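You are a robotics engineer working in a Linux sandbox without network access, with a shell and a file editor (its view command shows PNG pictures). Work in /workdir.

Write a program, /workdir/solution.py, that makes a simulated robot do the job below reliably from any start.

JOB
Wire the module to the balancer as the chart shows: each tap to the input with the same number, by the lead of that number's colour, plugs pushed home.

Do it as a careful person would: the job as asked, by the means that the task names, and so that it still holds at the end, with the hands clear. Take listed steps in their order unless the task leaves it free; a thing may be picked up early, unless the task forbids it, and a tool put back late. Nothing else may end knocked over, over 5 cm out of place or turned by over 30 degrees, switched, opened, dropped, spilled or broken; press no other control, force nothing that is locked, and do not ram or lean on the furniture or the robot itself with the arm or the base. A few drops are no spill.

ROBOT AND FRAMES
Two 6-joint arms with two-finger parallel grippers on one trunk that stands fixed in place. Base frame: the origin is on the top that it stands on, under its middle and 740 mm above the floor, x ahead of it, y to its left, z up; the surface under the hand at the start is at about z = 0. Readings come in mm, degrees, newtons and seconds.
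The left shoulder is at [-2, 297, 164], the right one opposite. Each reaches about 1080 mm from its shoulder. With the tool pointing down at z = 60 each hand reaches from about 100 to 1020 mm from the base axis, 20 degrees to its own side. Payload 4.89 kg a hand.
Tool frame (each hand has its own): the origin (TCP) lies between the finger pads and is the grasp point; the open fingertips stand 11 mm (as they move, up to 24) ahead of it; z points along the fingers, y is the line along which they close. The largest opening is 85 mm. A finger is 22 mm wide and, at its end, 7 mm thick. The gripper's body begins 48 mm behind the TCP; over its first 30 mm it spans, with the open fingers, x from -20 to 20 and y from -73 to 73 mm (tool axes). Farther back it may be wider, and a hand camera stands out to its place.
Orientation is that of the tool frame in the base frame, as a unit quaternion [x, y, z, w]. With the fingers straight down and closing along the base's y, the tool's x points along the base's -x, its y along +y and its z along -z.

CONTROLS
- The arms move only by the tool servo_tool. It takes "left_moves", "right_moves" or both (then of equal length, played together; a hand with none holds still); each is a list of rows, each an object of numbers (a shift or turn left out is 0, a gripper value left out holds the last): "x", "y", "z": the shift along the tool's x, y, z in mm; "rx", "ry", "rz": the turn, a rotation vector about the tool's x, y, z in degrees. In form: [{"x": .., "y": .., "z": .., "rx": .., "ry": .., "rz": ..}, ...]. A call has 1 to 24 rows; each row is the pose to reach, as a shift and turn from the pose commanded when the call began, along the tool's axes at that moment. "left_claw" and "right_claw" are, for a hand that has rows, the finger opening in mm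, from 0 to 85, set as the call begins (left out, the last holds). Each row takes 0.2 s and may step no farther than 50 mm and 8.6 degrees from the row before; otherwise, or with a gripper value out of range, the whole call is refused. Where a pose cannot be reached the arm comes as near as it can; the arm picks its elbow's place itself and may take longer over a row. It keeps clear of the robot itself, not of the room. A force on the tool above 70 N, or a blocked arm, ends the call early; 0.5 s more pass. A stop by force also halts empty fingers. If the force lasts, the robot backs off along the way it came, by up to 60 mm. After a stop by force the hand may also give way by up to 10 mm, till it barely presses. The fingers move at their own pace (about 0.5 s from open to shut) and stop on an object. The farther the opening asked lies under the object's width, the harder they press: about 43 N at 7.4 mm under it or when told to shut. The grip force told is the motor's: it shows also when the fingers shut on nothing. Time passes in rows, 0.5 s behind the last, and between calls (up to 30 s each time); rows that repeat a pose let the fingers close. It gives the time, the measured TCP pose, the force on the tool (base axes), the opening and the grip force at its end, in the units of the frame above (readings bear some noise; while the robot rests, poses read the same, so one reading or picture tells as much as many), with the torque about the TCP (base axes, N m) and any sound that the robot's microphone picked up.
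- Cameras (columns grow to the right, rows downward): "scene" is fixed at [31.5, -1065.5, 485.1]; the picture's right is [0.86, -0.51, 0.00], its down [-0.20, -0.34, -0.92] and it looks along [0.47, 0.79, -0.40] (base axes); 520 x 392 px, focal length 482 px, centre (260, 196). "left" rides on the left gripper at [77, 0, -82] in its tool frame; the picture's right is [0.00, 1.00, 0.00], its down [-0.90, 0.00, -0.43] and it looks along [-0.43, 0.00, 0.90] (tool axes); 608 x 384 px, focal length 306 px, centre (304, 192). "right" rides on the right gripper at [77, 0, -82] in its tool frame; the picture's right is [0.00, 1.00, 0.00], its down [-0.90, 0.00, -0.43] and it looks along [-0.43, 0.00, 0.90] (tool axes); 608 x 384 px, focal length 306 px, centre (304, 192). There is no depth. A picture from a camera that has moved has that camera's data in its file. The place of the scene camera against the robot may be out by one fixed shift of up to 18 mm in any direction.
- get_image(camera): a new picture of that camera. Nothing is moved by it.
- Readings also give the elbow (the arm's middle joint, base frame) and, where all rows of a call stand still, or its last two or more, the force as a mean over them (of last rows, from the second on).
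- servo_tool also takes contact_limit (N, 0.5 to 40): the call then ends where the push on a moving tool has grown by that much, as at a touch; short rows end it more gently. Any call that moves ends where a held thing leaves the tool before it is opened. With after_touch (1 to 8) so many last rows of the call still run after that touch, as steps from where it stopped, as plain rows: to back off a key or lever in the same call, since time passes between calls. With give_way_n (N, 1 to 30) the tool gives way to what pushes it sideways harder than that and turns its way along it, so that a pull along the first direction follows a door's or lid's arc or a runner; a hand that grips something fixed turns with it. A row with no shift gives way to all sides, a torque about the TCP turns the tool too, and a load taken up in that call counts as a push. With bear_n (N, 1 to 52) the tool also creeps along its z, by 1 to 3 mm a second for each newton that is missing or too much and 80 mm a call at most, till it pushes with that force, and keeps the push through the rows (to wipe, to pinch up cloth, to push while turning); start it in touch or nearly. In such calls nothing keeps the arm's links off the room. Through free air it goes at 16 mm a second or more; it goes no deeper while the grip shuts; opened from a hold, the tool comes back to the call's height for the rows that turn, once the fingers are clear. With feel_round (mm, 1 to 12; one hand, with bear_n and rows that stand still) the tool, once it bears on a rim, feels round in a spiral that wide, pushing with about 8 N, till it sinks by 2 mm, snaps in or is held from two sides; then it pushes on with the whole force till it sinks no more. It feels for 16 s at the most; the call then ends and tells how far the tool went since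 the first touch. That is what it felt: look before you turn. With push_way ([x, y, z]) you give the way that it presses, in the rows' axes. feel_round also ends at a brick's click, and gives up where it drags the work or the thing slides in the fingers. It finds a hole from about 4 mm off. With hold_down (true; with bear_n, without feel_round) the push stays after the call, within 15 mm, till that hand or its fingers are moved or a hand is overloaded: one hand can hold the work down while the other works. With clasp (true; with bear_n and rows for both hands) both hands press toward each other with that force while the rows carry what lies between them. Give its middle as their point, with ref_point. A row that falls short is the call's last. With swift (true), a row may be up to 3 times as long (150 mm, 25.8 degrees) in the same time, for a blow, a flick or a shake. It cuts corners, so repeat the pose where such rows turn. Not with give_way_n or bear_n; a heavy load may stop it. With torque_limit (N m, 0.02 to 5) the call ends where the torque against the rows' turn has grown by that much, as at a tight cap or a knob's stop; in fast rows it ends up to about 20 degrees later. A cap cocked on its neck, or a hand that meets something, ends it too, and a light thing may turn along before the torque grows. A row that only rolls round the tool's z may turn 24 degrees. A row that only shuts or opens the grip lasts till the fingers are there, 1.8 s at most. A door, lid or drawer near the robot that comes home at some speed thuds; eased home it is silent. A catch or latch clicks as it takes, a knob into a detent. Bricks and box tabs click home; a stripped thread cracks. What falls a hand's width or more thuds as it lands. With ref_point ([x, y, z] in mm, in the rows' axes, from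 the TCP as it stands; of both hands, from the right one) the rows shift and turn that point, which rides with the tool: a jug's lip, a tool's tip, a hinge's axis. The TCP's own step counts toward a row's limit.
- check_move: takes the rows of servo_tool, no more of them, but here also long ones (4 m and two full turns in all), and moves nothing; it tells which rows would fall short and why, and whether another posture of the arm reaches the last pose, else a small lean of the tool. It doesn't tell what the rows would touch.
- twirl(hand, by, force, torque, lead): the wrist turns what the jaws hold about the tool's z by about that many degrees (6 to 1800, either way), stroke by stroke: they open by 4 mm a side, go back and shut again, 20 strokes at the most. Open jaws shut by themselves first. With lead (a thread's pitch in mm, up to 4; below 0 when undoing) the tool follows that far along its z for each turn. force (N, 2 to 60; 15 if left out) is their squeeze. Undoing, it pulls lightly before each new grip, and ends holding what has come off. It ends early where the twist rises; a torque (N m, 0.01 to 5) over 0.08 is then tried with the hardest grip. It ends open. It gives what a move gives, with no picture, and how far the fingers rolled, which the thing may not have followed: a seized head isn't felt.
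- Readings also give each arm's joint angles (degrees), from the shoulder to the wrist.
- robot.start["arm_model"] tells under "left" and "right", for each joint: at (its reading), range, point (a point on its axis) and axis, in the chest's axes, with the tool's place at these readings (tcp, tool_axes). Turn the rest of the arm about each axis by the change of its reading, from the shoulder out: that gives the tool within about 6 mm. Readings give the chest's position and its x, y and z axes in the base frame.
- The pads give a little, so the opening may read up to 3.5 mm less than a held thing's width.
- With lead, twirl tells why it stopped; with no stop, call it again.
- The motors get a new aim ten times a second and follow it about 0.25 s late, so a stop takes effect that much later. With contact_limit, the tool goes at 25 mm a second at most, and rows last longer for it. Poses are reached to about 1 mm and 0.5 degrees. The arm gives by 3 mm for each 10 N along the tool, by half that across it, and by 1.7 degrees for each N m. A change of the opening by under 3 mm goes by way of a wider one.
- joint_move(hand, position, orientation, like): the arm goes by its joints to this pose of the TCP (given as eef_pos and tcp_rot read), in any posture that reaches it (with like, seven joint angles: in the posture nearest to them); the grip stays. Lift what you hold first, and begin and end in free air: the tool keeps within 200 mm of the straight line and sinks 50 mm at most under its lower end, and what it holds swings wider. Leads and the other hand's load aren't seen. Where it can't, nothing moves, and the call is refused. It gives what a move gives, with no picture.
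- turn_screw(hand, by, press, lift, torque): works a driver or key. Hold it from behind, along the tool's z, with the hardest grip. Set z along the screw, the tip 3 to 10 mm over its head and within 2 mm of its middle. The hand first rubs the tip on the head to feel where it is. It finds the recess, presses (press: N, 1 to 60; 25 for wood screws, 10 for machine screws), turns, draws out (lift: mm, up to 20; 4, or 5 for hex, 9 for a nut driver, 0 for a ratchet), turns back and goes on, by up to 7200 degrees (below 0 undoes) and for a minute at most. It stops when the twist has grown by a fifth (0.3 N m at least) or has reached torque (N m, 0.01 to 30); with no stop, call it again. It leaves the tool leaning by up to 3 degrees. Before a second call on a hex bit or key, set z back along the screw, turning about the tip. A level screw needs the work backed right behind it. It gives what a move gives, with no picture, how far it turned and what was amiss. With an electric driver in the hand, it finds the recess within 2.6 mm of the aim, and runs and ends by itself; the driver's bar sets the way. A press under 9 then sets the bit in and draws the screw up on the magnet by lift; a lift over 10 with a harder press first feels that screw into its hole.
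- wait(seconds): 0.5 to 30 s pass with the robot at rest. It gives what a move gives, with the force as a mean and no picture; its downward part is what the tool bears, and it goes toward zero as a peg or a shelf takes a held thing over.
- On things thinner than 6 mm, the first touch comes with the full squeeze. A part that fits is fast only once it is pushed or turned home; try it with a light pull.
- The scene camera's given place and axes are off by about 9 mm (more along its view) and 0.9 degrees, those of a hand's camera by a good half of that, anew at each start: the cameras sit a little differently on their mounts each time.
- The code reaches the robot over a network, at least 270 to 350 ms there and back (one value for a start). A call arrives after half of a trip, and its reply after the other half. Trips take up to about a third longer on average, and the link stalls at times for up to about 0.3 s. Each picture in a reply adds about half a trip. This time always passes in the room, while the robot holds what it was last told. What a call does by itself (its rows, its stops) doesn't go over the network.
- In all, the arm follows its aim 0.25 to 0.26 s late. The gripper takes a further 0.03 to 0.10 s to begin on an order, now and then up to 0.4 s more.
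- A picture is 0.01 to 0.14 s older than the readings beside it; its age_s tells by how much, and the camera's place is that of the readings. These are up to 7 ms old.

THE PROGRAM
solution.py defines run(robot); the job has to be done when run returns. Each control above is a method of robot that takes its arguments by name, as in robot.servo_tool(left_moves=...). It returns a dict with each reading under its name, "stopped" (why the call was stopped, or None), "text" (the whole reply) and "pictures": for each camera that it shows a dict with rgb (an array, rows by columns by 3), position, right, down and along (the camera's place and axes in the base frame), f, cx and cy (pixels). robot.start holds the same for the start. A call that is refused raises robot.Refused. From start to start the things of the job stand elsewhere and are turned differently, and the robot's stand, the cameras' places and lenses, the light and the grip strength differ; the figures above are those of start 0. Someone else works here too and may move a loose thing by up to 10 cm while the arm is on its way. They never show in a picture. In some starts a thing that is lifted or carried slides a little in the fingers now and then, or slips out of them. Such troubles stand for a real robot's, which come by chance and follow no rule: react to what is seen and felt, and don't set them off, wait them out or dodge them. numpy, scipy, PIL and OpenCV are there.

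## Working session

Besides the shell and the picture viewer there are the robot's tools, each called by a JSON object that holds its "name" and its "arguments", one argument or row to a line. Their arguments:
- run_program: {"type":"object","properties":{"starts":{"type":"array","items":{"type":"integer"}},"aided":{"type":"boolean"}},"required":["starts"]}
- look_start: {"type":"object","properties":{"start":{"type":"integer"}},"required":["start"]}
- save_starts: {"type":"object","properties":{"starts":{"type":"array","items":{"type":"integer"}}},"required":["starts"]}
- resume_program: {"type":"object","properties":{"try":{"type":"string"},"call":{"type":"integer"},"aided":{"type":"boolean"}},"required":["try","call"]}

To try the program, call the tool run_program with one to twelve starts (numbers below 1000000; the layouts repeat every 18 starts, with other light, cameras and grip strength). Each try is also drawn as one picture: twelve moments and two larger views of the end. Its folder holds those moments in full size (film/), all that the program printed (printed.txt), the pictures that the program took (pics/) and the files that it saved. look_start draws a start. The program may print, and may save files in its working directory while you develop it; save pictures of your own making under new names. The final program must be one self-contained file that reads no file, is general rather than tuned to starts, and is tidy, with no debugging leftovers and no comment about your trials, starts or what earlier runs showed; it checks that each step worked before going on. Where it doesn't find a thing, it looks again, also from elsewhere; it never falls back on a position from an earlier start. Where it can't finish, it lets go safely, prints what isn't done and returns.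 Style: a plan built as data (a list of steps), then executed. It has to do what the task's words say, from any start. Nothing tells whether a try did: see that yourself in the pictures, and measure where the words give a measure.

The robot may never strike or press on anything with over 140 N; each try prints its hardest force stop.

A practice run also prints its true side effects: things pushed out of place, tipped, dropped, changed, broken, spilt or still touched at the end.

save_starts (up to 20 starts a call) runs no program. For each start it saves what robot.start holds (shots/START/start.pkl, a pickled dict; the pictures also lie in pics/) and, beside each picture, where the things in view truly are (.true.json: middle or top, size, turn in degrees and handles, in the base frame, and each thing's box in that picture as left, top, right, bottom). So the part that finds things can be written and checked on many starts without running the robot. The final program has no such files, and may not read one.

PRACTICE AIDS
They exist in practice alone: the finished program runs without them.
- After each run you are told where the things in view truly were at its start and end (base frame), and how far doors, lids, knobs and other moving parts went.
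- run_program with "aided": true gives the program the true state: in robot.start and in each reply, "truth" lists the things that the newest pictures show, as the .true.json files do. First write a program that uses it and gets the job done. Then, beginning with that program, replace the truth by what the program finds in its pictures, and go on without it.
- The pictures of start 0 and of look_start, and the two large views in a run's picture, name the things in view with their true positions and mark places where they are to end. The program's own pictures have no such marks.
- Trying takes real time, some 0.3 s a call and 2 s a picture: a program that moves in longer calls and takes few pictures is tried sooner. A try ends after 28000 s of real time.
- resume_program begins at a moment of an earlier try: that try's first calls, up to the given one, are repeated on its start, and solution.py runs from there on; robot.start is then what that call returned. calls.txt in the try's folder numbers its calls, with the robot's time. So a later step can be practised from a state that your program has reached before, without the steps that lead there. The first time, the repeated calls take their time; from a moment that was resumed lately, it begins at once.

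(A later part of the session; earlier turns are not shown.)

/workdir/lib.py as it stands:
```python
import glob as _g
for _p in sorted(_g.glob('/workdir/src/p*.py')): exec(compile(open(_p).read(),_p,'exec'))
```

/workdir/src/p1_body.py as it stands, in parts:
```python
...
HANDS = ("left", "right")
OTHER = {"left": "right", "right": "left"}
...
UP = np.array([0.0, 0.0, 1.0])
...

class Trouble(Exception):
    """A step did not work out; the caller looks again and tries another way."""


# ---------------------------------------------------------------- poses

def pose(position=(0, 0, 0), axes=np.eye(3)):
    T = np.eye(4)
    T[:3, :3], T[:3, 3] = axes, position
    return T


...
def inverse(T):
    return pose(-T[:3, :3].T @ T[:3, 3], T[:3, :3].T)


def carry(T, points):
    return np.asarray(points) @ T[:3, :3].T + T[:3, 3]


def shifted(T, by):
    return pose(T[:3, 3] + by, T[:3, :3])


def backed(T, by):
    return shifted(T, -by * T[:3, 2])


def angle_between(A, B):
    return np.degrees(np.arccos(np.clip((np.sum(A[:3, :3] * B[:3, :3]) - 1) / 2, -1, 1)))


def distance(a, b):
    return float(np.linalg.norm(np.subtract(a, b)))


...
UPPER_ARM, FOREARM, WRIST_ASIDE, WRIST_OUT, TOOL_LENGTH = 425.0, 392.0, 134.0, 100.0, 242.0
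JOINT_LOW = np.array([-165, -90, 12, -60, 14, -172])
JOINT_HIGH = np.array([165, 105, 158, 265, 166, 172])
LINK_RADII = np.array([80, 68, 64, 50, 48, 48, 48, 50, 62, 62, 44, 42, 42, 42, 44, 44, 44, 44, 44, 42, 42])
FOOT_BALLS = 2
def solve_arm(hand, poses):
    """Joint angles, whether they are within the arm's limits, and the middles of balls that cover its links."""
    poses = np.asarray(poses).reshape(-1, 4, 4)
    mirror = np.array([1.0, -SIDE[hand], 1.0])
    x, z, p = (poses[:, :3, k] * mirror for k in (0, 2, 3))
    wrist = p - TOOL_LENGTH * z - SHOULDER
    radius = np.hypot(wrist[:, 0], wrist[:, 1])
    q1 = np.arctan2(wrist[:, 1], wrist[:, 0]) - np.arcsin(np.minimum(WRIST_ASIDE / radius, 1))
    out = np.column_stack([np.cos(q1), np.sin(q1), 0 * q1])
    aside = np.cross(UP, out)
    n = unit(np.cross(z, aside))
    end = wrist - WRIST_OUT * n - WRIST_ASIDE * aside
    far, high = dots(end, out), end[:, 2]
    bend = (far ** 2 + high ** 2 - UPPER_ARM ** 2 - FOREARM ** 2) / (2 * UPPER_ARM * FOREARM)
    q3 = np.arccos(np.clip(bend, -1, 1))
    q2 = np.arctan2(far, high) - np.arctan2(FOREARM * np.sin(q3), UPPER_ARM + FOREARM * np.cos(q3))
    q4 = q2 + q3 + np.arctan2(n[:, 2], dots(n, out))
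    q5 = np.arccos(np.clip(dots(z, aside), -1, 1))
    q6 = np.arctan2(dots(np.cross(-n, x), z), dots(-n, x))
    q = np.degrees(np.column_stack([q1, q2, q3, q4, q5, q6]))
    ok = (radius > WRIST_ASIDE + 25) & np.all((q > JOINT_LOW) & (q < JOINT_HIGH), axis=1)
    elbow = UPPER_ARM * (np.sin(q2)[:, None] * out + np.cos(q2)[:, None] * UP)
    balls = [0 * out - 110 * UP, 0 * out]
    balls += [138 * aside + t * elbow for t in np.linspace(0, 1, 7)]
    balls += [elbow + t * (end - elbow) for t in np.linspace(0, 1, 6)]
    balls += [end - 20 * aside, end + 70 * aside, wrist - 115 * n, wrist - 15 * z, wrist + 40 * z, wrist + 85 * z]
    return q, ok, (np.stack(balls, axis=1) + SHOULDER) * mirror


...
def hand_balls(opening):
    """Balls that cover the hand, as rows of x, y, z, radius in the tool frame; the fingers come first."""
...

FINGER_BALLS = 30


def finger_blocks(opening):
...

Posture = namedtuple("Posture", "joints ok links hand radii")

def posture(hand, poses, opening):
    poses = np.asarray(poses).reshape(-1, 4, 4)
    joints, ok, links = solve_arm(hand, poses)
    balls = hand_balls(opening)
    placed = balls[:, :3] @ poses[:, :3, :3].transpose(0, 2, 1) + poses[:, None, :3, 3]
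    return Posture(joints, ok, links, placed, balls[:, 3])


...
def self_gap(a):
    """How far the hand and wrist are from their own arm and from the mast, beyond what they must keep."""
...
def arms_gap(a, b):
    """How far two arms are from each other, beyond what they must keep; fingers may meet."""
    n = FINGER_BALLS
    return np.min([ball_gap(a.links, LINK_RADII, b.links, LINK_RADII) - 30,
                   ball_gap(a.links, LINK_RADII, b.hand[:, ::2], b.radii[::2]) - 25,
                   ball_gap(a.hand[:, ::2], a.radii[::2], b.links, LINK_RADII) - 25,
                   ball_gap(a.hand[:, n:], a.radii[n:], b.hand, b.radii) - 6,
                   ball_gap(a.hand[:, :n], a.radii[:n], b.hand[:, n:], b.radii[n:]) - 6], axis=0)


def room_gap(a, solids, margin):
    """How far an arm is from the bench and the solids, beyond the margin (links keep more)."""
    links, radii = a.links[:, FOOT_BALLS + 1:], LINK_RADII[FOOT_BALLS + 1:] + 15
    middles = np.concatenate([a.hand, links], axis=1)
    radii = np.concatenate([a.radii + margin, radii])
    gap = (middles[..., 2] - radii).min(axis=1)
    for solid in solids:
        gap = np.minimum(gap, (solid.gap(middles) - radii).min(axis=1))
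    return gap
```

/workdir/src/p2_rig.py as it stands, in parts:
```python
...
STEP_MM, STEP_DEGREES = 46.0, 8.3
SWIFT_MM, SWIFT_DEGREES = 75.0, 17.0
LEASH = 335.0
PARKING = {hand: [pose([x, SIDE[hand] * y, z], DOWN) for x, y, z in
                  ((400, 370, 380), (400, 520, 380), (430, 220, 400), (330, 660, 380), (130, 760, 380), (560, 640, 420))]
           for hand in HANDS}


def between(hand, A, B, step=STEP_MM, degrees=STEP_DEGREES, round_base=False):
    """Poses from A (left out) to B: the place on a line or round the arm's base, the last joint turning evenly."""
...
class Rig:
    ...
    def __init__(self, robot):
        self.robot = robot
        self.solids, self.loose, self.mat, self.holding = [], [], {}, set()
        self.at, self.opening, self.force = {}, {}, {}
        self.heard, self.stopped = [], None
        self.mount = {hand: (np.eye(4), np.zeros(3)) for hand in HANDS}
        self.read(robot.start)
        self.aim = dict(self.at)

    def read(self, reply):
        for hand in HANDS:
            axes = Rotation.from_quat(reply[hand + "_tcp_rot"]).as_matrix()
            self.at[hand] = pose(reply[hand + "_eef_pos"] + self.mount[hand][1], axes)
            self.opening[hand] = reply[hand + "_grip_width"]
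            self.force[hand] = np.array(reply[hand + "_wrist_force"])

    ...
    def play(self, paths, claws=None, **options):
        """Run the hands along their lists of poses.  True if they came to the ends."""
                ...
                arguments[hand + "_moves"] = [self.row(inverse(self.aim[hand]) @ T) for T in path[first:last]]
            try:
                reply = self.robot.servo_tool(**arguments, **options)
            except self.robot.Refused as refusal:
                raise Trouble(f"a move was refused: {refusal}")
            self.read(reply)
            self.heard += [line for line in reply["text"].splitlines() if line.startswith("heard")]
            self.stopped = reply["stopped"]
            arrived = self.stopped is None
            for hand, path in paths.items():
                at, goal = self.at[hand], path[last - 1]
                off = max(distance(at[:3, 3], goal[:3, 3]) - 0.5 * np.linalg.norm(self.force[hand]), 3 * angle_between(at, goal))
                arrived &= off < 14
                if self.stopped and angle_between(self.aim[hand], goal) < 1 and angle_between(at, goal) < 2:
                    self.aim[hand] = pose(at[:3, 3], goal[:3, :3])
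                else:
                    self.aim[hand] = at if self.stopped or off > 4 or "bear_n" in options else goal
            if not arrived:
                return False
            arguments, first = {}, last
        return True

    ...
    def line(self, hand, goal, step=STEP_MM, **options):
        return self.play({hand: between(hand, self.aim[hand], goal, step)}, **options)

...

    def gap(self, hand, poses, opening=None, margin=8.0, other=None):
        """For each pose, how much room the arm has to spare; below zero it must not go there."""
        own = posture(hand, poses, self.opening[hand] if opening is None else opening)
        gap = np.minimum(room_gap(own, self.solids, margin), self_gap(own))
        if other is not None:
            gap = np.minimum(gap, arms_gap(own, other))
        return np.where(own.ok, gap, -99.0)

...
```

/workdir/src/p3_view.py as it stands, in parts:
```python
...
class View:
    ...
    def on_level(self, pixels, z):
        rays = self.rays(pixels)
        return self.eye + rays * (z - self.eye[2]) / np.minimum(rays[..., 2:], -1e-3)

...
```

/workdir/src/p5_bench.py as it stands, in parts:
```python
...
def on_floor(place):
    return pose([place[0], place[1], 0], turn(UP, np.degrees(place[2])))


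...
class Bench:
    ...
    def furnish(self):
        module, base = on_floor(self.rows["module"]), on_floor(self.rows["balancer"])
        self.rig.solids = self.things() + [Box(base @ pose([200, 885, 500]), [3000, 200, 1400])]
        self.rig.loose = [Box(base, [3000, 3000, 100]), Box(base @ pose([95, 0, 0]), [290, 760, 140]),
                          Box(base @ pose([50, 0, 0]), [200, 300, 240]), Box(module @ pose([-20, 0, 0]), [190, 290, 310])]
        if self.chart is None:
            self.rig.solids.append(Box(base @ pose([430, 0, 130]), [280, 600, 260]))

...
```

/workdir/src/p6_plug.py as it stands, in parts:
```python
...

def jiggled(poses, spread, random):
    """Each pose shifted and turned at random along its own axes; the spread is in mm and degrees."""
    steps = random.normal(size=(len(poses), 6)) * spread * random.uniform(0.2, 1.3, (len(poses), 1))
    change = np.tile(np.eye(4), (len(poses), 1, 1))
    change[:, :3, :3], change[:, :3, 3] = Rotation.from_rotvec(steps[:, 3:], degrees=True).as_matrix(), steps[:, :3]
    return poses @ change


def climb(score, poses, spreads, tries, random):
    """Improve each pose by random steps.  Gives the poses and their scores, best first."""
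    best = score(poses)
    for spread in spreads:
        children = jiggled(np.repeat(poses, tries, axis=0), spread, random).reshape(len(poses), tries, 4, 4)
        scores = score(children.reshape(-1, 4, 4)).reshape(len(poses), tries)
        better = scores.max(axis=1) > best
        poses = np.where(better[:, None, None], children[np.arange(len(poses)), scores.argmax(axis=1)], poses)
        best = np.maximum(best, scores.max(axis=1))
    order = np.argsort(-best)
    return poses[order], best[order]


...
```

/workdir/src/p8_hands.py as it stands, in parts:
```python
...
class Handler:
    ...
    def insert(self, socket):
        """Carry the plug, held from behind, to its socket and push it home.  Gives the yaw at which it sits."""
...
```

```bash
cd /workdir; cp -r src src_v1; python3 - <<'E'
import re
p='src/p1_body.py'; s=open(p).read()
s=s.replace('''class Trouble(Exception):
    """A step did not work out; the caller looks again and tries another way."""
''','''class Trouble(Exception):
    """A step did not work out; the caller looks again and tries another way."""


class NoWay(Trouble):
    """A hand has no clear way to where it is wanted."""
''')
s=s.replace('"""Joint angles, whether they are within the arm\'s limits, and the middles of balls that cover its links."""','"""Joint angles, how far they are within the arm\'s limits, and the middles of balls that cover its links."""')
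s=s.replace("    ok = (radius > WRIST_ASIDE + 25) & np.all((q > JOINT_LOW) & (q < JOINT_HIGH), axis=1)\n","    slack = np.minimum(radius - WRIST_ASIDE - 25, 10 * np.minimum(q - JOINT_LOW, JOINT_HIGH - q).min(axis=1))\n")
s=s.replace("return q, ok, (np.stack","return q, slack, (np.stack")
s=s.replace('"joints ok links hand radii"','"joints slack links hand radii"').replace("joints, ok, links = solve_arm","joints, slack, links = solve_arm").replace("Posture(joints, ok, links","Posture(joints, slack, links")
s=s.replace("FINGER_BALLS = 30\n","FINGER_BALLS = 30\nCOARSE_BALLS = np.r_[0:FINGER_BALLS:4, FINGER_BALLS:len(hand_balls(0))]\n")
s=s.replace("b.hand[:, ::2], b.radii[::2]","b.hand[:, COARSE_BALLS], b.radii[COARSE_BALLS]").replace("a.hand[:, ::2], a.radii[::2]","a.hand[:, COARSE_BALLS], a.radii[COARSE_BALLS]")
s=s.replace('''    links, radii = a.links[:, FOOT_BALLS + 1:], LINK_RADII[FOOT_BALLS + 1:] + 15
    middles = np.concatenate([a.hand, links], axis=1)
    radii = np.concatenate([a.radii + margin, radii])
''','''    middles = np.concatenate([a.hand, a.links[:, FOOT_BALLS + 1:]], axis=1)
    radii = np.concatenate([a.radii, LINK_RADII[FOOT_BALLS + 1:] + 15])
    radii = radii + np.reshape(margin, (-1, 1)) * (np.arange(len(radii)) < len(a.radii))
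''')
open(p,'w').write(s)

p='src/p2_rig.py'; s=open(p).read()
s=s.replace('''LEASH = 335.0
''','''LEASH, CARRY_LIMIT = 335.0, 9.0
''')
s=s.replace('''((400, 370, 380), (400, 520, 380), (430, 220, 400), (330, 660, 380), (130, 760, 380), (560, 640, 420))]
           for hand in HANDS}
''','''((400, 370, 380), (400, 520, 380), (430, 220, 400), (330, 660, 380), (130, 760, 380), (560, 640, 420),
                   (340, 400, 520))]
           for hand in HANDS}
Load = namedtuple("Load", "clearance anchor leash")
''')
a=s.index('    def gap(self, hand, poses, opening=None')
s=s[:a]+'''    def furnish(self, solids, loose):
        """Take note of what the arms must not touch, and of the spaces where loose leads and plugs may be."""
        self.solids, self.loose = solids, loose
        for hand in HANDS:
            parked = [posture(hand, T, 85) for T in PARKING[hand][::2]]
            self.aside[hand] = [arm for arm in parked if room_gap(arm, solids, 8)[0] > 0]

    def gap(self, hand, poses, opening, margin=8.0, other=None):
        """For each pose, the room to spare; the other arm stands as given, or else makes way as best it can."""
        own = posture(hand, poses, opening)
        apart = np.max([arms_gap(own, arm) for arm in ([other] if other else self.aside[OTHER[hand]])], axis=0)
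        return np.min([room_gap(own, self.solids, margin), self_gap(own), apart, own.slack], axis=0)

    def headroom(self, hand, poses, opening):
        """For each pose, how far the hand is above the space where loose leads and plugs may be."""
        own = posture(hand, poses, opening)
        return np.min([(space.gap(own.hand) - own.radii).min(axis=1) for space in self.loose], axis=0)

    def standing(self, hand):
        return posture(hand, self.aim[hand], self.opening[hand])

    def passable(self, hand, path, opening, other):
        """Whether the arm has room all along the path; near its start, no less than it has there."""
        count = np.arange(len(path))
        margins = np.clip(2.0 * np.minimum(count, count[::-1]) - 2, -2, 8)
        gaps = self.gap(hand, path, opening, margins, other)
        if abs(opening - self.opening[hand]) > 3:
            gaps[:6] = np.minimum(gaps[:6], self.gap(hand, path[:6], self.opening[hand], margins[:6], other))
        return np.all(gaps >= np.where(count < 10, min(gaps[0] - 1.5, 0), 0))

    def route(self, hand, goal, opening, other, detours=False):
        """A clear path to the goal that keeps above the loose leads, and within reach of a held lead's other end."""
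        start, load = self.aim[hand], self.loads.get(hand, Load(0.0, None, 0.0))
        steps = (STEP_MM, STEP_DEGREES) if hand in self.loads else (SWIFT_MM, SWIFT_DEGREES)
        ends = []
        for T in (start, goal):
            raised = [shifted(T, UP * by) for by in range(0, 260, 10)]
            ends.append(raised[np.argmax(self.headroom(hand, raised, opening) > load.clearance + 2)])
        top = max(T[2, 3] for T in ends)
        ways = [ends] + [[shifted(T, UP * (top + rise - T[2, 3])) for T in ends] for rise in (0, 30, 70, 130, 220)]
        if detours:
            ways += [[ends[0], pose(a[:3, 3], b[:3, :3]), ends[1]] for a, b in (ends, ends[::-1])]
        if detours and hand not in self.loads:
            ways += [[backed(ends[0], by), T, backed(ends[1], by)] for by in (70, 0) for T in PARKING[hand][:3]]
        for way, round_base in itertools.product(ways, (False, True)):
            over = [T for a, b in zip(way, way[1:]) for T in between(hand, a, b, 20, 10, round_base)]
            whole = np.array([start] + between(hand, start, way[0], 20, 10) + over + between(hand, way[-1], goal, 20, 10))
            if load.anchor is not None:
                spans = np.linalg.norm(whole[:, :3, 3] - load.anchor, axis=1)
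                if spans.max() > max(load.leash, spans[0] + 15):
                    continue
            if self.headroom(hand, over, opening).min() > load.clearance - 6 and self.passable(hand, whole, opening, other):
                stops = [start] + way + [goal]
                legs = [(a, b) for a, b in zip(stops, stops[1:]) if np.abs(a - b).max() > 1e-6] or [(start, goal)]
                return [T for a, b in legs for T in between(hand, a, b, *steps, round_base)]
        return None

    def follow(self, hand, path, claw=None):
        """Go along a route: swiftly with an empty hand, and feeling for a caught lead with a full one."""
        if hand in self.loads:
            return self.play({hand: path}, contact_limit=CARRY_LIMIT)
        return self.play({hand: path + path[-1:]}, None if claw is None else {hand: claw}, swift=True)

    def travel(self, hand, goal, claw=None):
        """Take the hand to the goal; the other hand, if it is empty, makes way."""
        other, opening = OTHER[hand], self.opening[hand] if claw is None else claw
        fixed = self.standing(other) if other in self.loads else None
        for attempt in range(4 * (self.gap(hand, goal, opening, -2, fixed)[0] > 0)):
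            if attempt == 2:
                self.loosen(hand)
            if attempt in (1, 3) and fixed is None:
                self.park(other, between(hand, self.aim[hand], goal, 80, 30) + [shifted(goal, UP * 80)])
            path = self.route(hand, goal, opening, self.standing(other), attempt > 0)
            if path is not None:
                if self.follow(hand, path, claw):
                    return
                if self.stopped:
                    raise Trouble(f"the {hand} hand was stopped on its way")
        raise NoWay(f"the {hand} hand finds no clear way")

    def park(self, hand, wanted):
        """Take an empty hand well away from the poses that are wanted for the other one."""
        other = posture(OTHER[hand], wanted, 85)
        for attempt in range(2):
            places = [self.aim[hand]] + [T for T in PARKING[hand] if self.gap(hand, T, 85)[0] > 0]
            merit = np.array([min(arms_gap(posture(hand, T, 85), other).min(), 120)
                              - 0.04 * distance(T[:3, 3], self.aim[hand][:3, 3]) for T in places])
            if merit.argmax() == 0:
                return
            if attempt:
                self.loosen(hand)
            for k in itertools.takewhile(lambda k: k > 0, np.argsort(-merit)):
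                path = self.route(hand, places[k], self.opening[hand], self.standing(OTHER[hand]), True)
                if path is not None and self.follow(hand, path):
                    return

    def loosen(self, hand):
        """Ease the hand out of a tight spot, toward where it has more room."""
        start, opening, other = self.aim[hand], self.opening[hand], self.standing(OTHER[hand])
        goals = jiggled(np.array([start] * 60), [35, 35, 35, 10, 10, 20], self.random)
        merit = np.minimum(self.gap(hand, goals, opening, 8, other), 35)
        merit += np.minimum(self.headroom(hand, goals, opening), 0)
        if self.gap(hand, start, opening, 8, other)[0] < 25:
            for goal in goals[np.argsort(-merit)[:15]]:
                if self.passable(hand, np.array([start] + between(hand, start, goal, 10, 4)), opening, other):
                    self.line(hand, goal, contact_limit=CARRY_LIMIT)
                    return
'''
s=s.replace("        self.solids, self.loose, self.mat, self.holding = [], [], {}, set()\n","        self.solids, self.loose, self.aside, self.loads, self.mat = [], [], {}, {}, {}\n")
s=s.replace("        self.heard, self.stopped = [], None\n","        self.heard, self.stopped, self.random = [], None, np.random.default_rng(0)\n")
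s=s.replace('''            arrived = self.stopped is None
''','''            arrived = self.stopped is None
''')
s=s.replace('''                    self.aim[hand] = at if self.stopped or off > 4 or "bear_n" in options else goal
''','''                    short = off > 4 or f"{hand} hand out of reach" in reply["text"]
                    self.aim[hand] = at if self.stopped or short or "bear_n" in options else goal
''')
open(p,'w').write(s)

# jiggled moves to the pose helpers
p='src/p6_plug.py'; s=open(p).read()
a=s.index('def jiggled('); b=s.index('def climb(')
jig=s[a:b]; s=s[:a]+s[b:]; open(p,'w').write(s)
p='src/p1_body.py'; s=open(p).read()
s=s.replace('def angle_between(',jig+'def angle_between(',1); open(p,'w').write(s)
E
python3 - <<'E'
import sys; sys.path.insert(0,'/workdir')
from dv import *
# look at the module's label from the first top views
ims=[]
for s in (0,4,12):
    d=load(f'/workdir/runs/010_start{s}/data.pkl'); x,y,a=d['rows']['module']; V=d['views']
    v=min([v for v in V[:13]],key=lambda v:distance(v.eye,[x,y,400]))
    im=(v.rgb+1.0)*MAT_PAINT/v.mat
    P=np.argwhere((im[...,0]>2.2*im[...,2])&(im[...,1]>1.8*im[...,2])&(im[...,0]>0.8))[:,::-1].astype(float)
    L=carry(inverse(on_floor([x,y,a])),v.on_level(P,100)); L=L[(L[:,0]>12)&(L[:,0]<70)&(abs(L[:,1])<130)]
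    print(s,v.eye-[x,y,0],np.percentile(L[:,:2],[0.3,99.7],axis=0).ravel(),np.median(im[tuple(P[:,::-1].astype(int).T)],axis=0))
E
```

```text
0 [-38.29 -20.85 385.4 ] [ 33.42 -99.4   56.89  81.17] [1.79 1.49 0.51]
4 [-38.13 -18.59 393.26] [  33.28 -100.04   56.57  100.12] [1.71 1.38 0.49]
12 [-38.16  13.23 385.07] [ 33.56 -99.56  56.37  99.67] [1.64 1.35 0.44]
```

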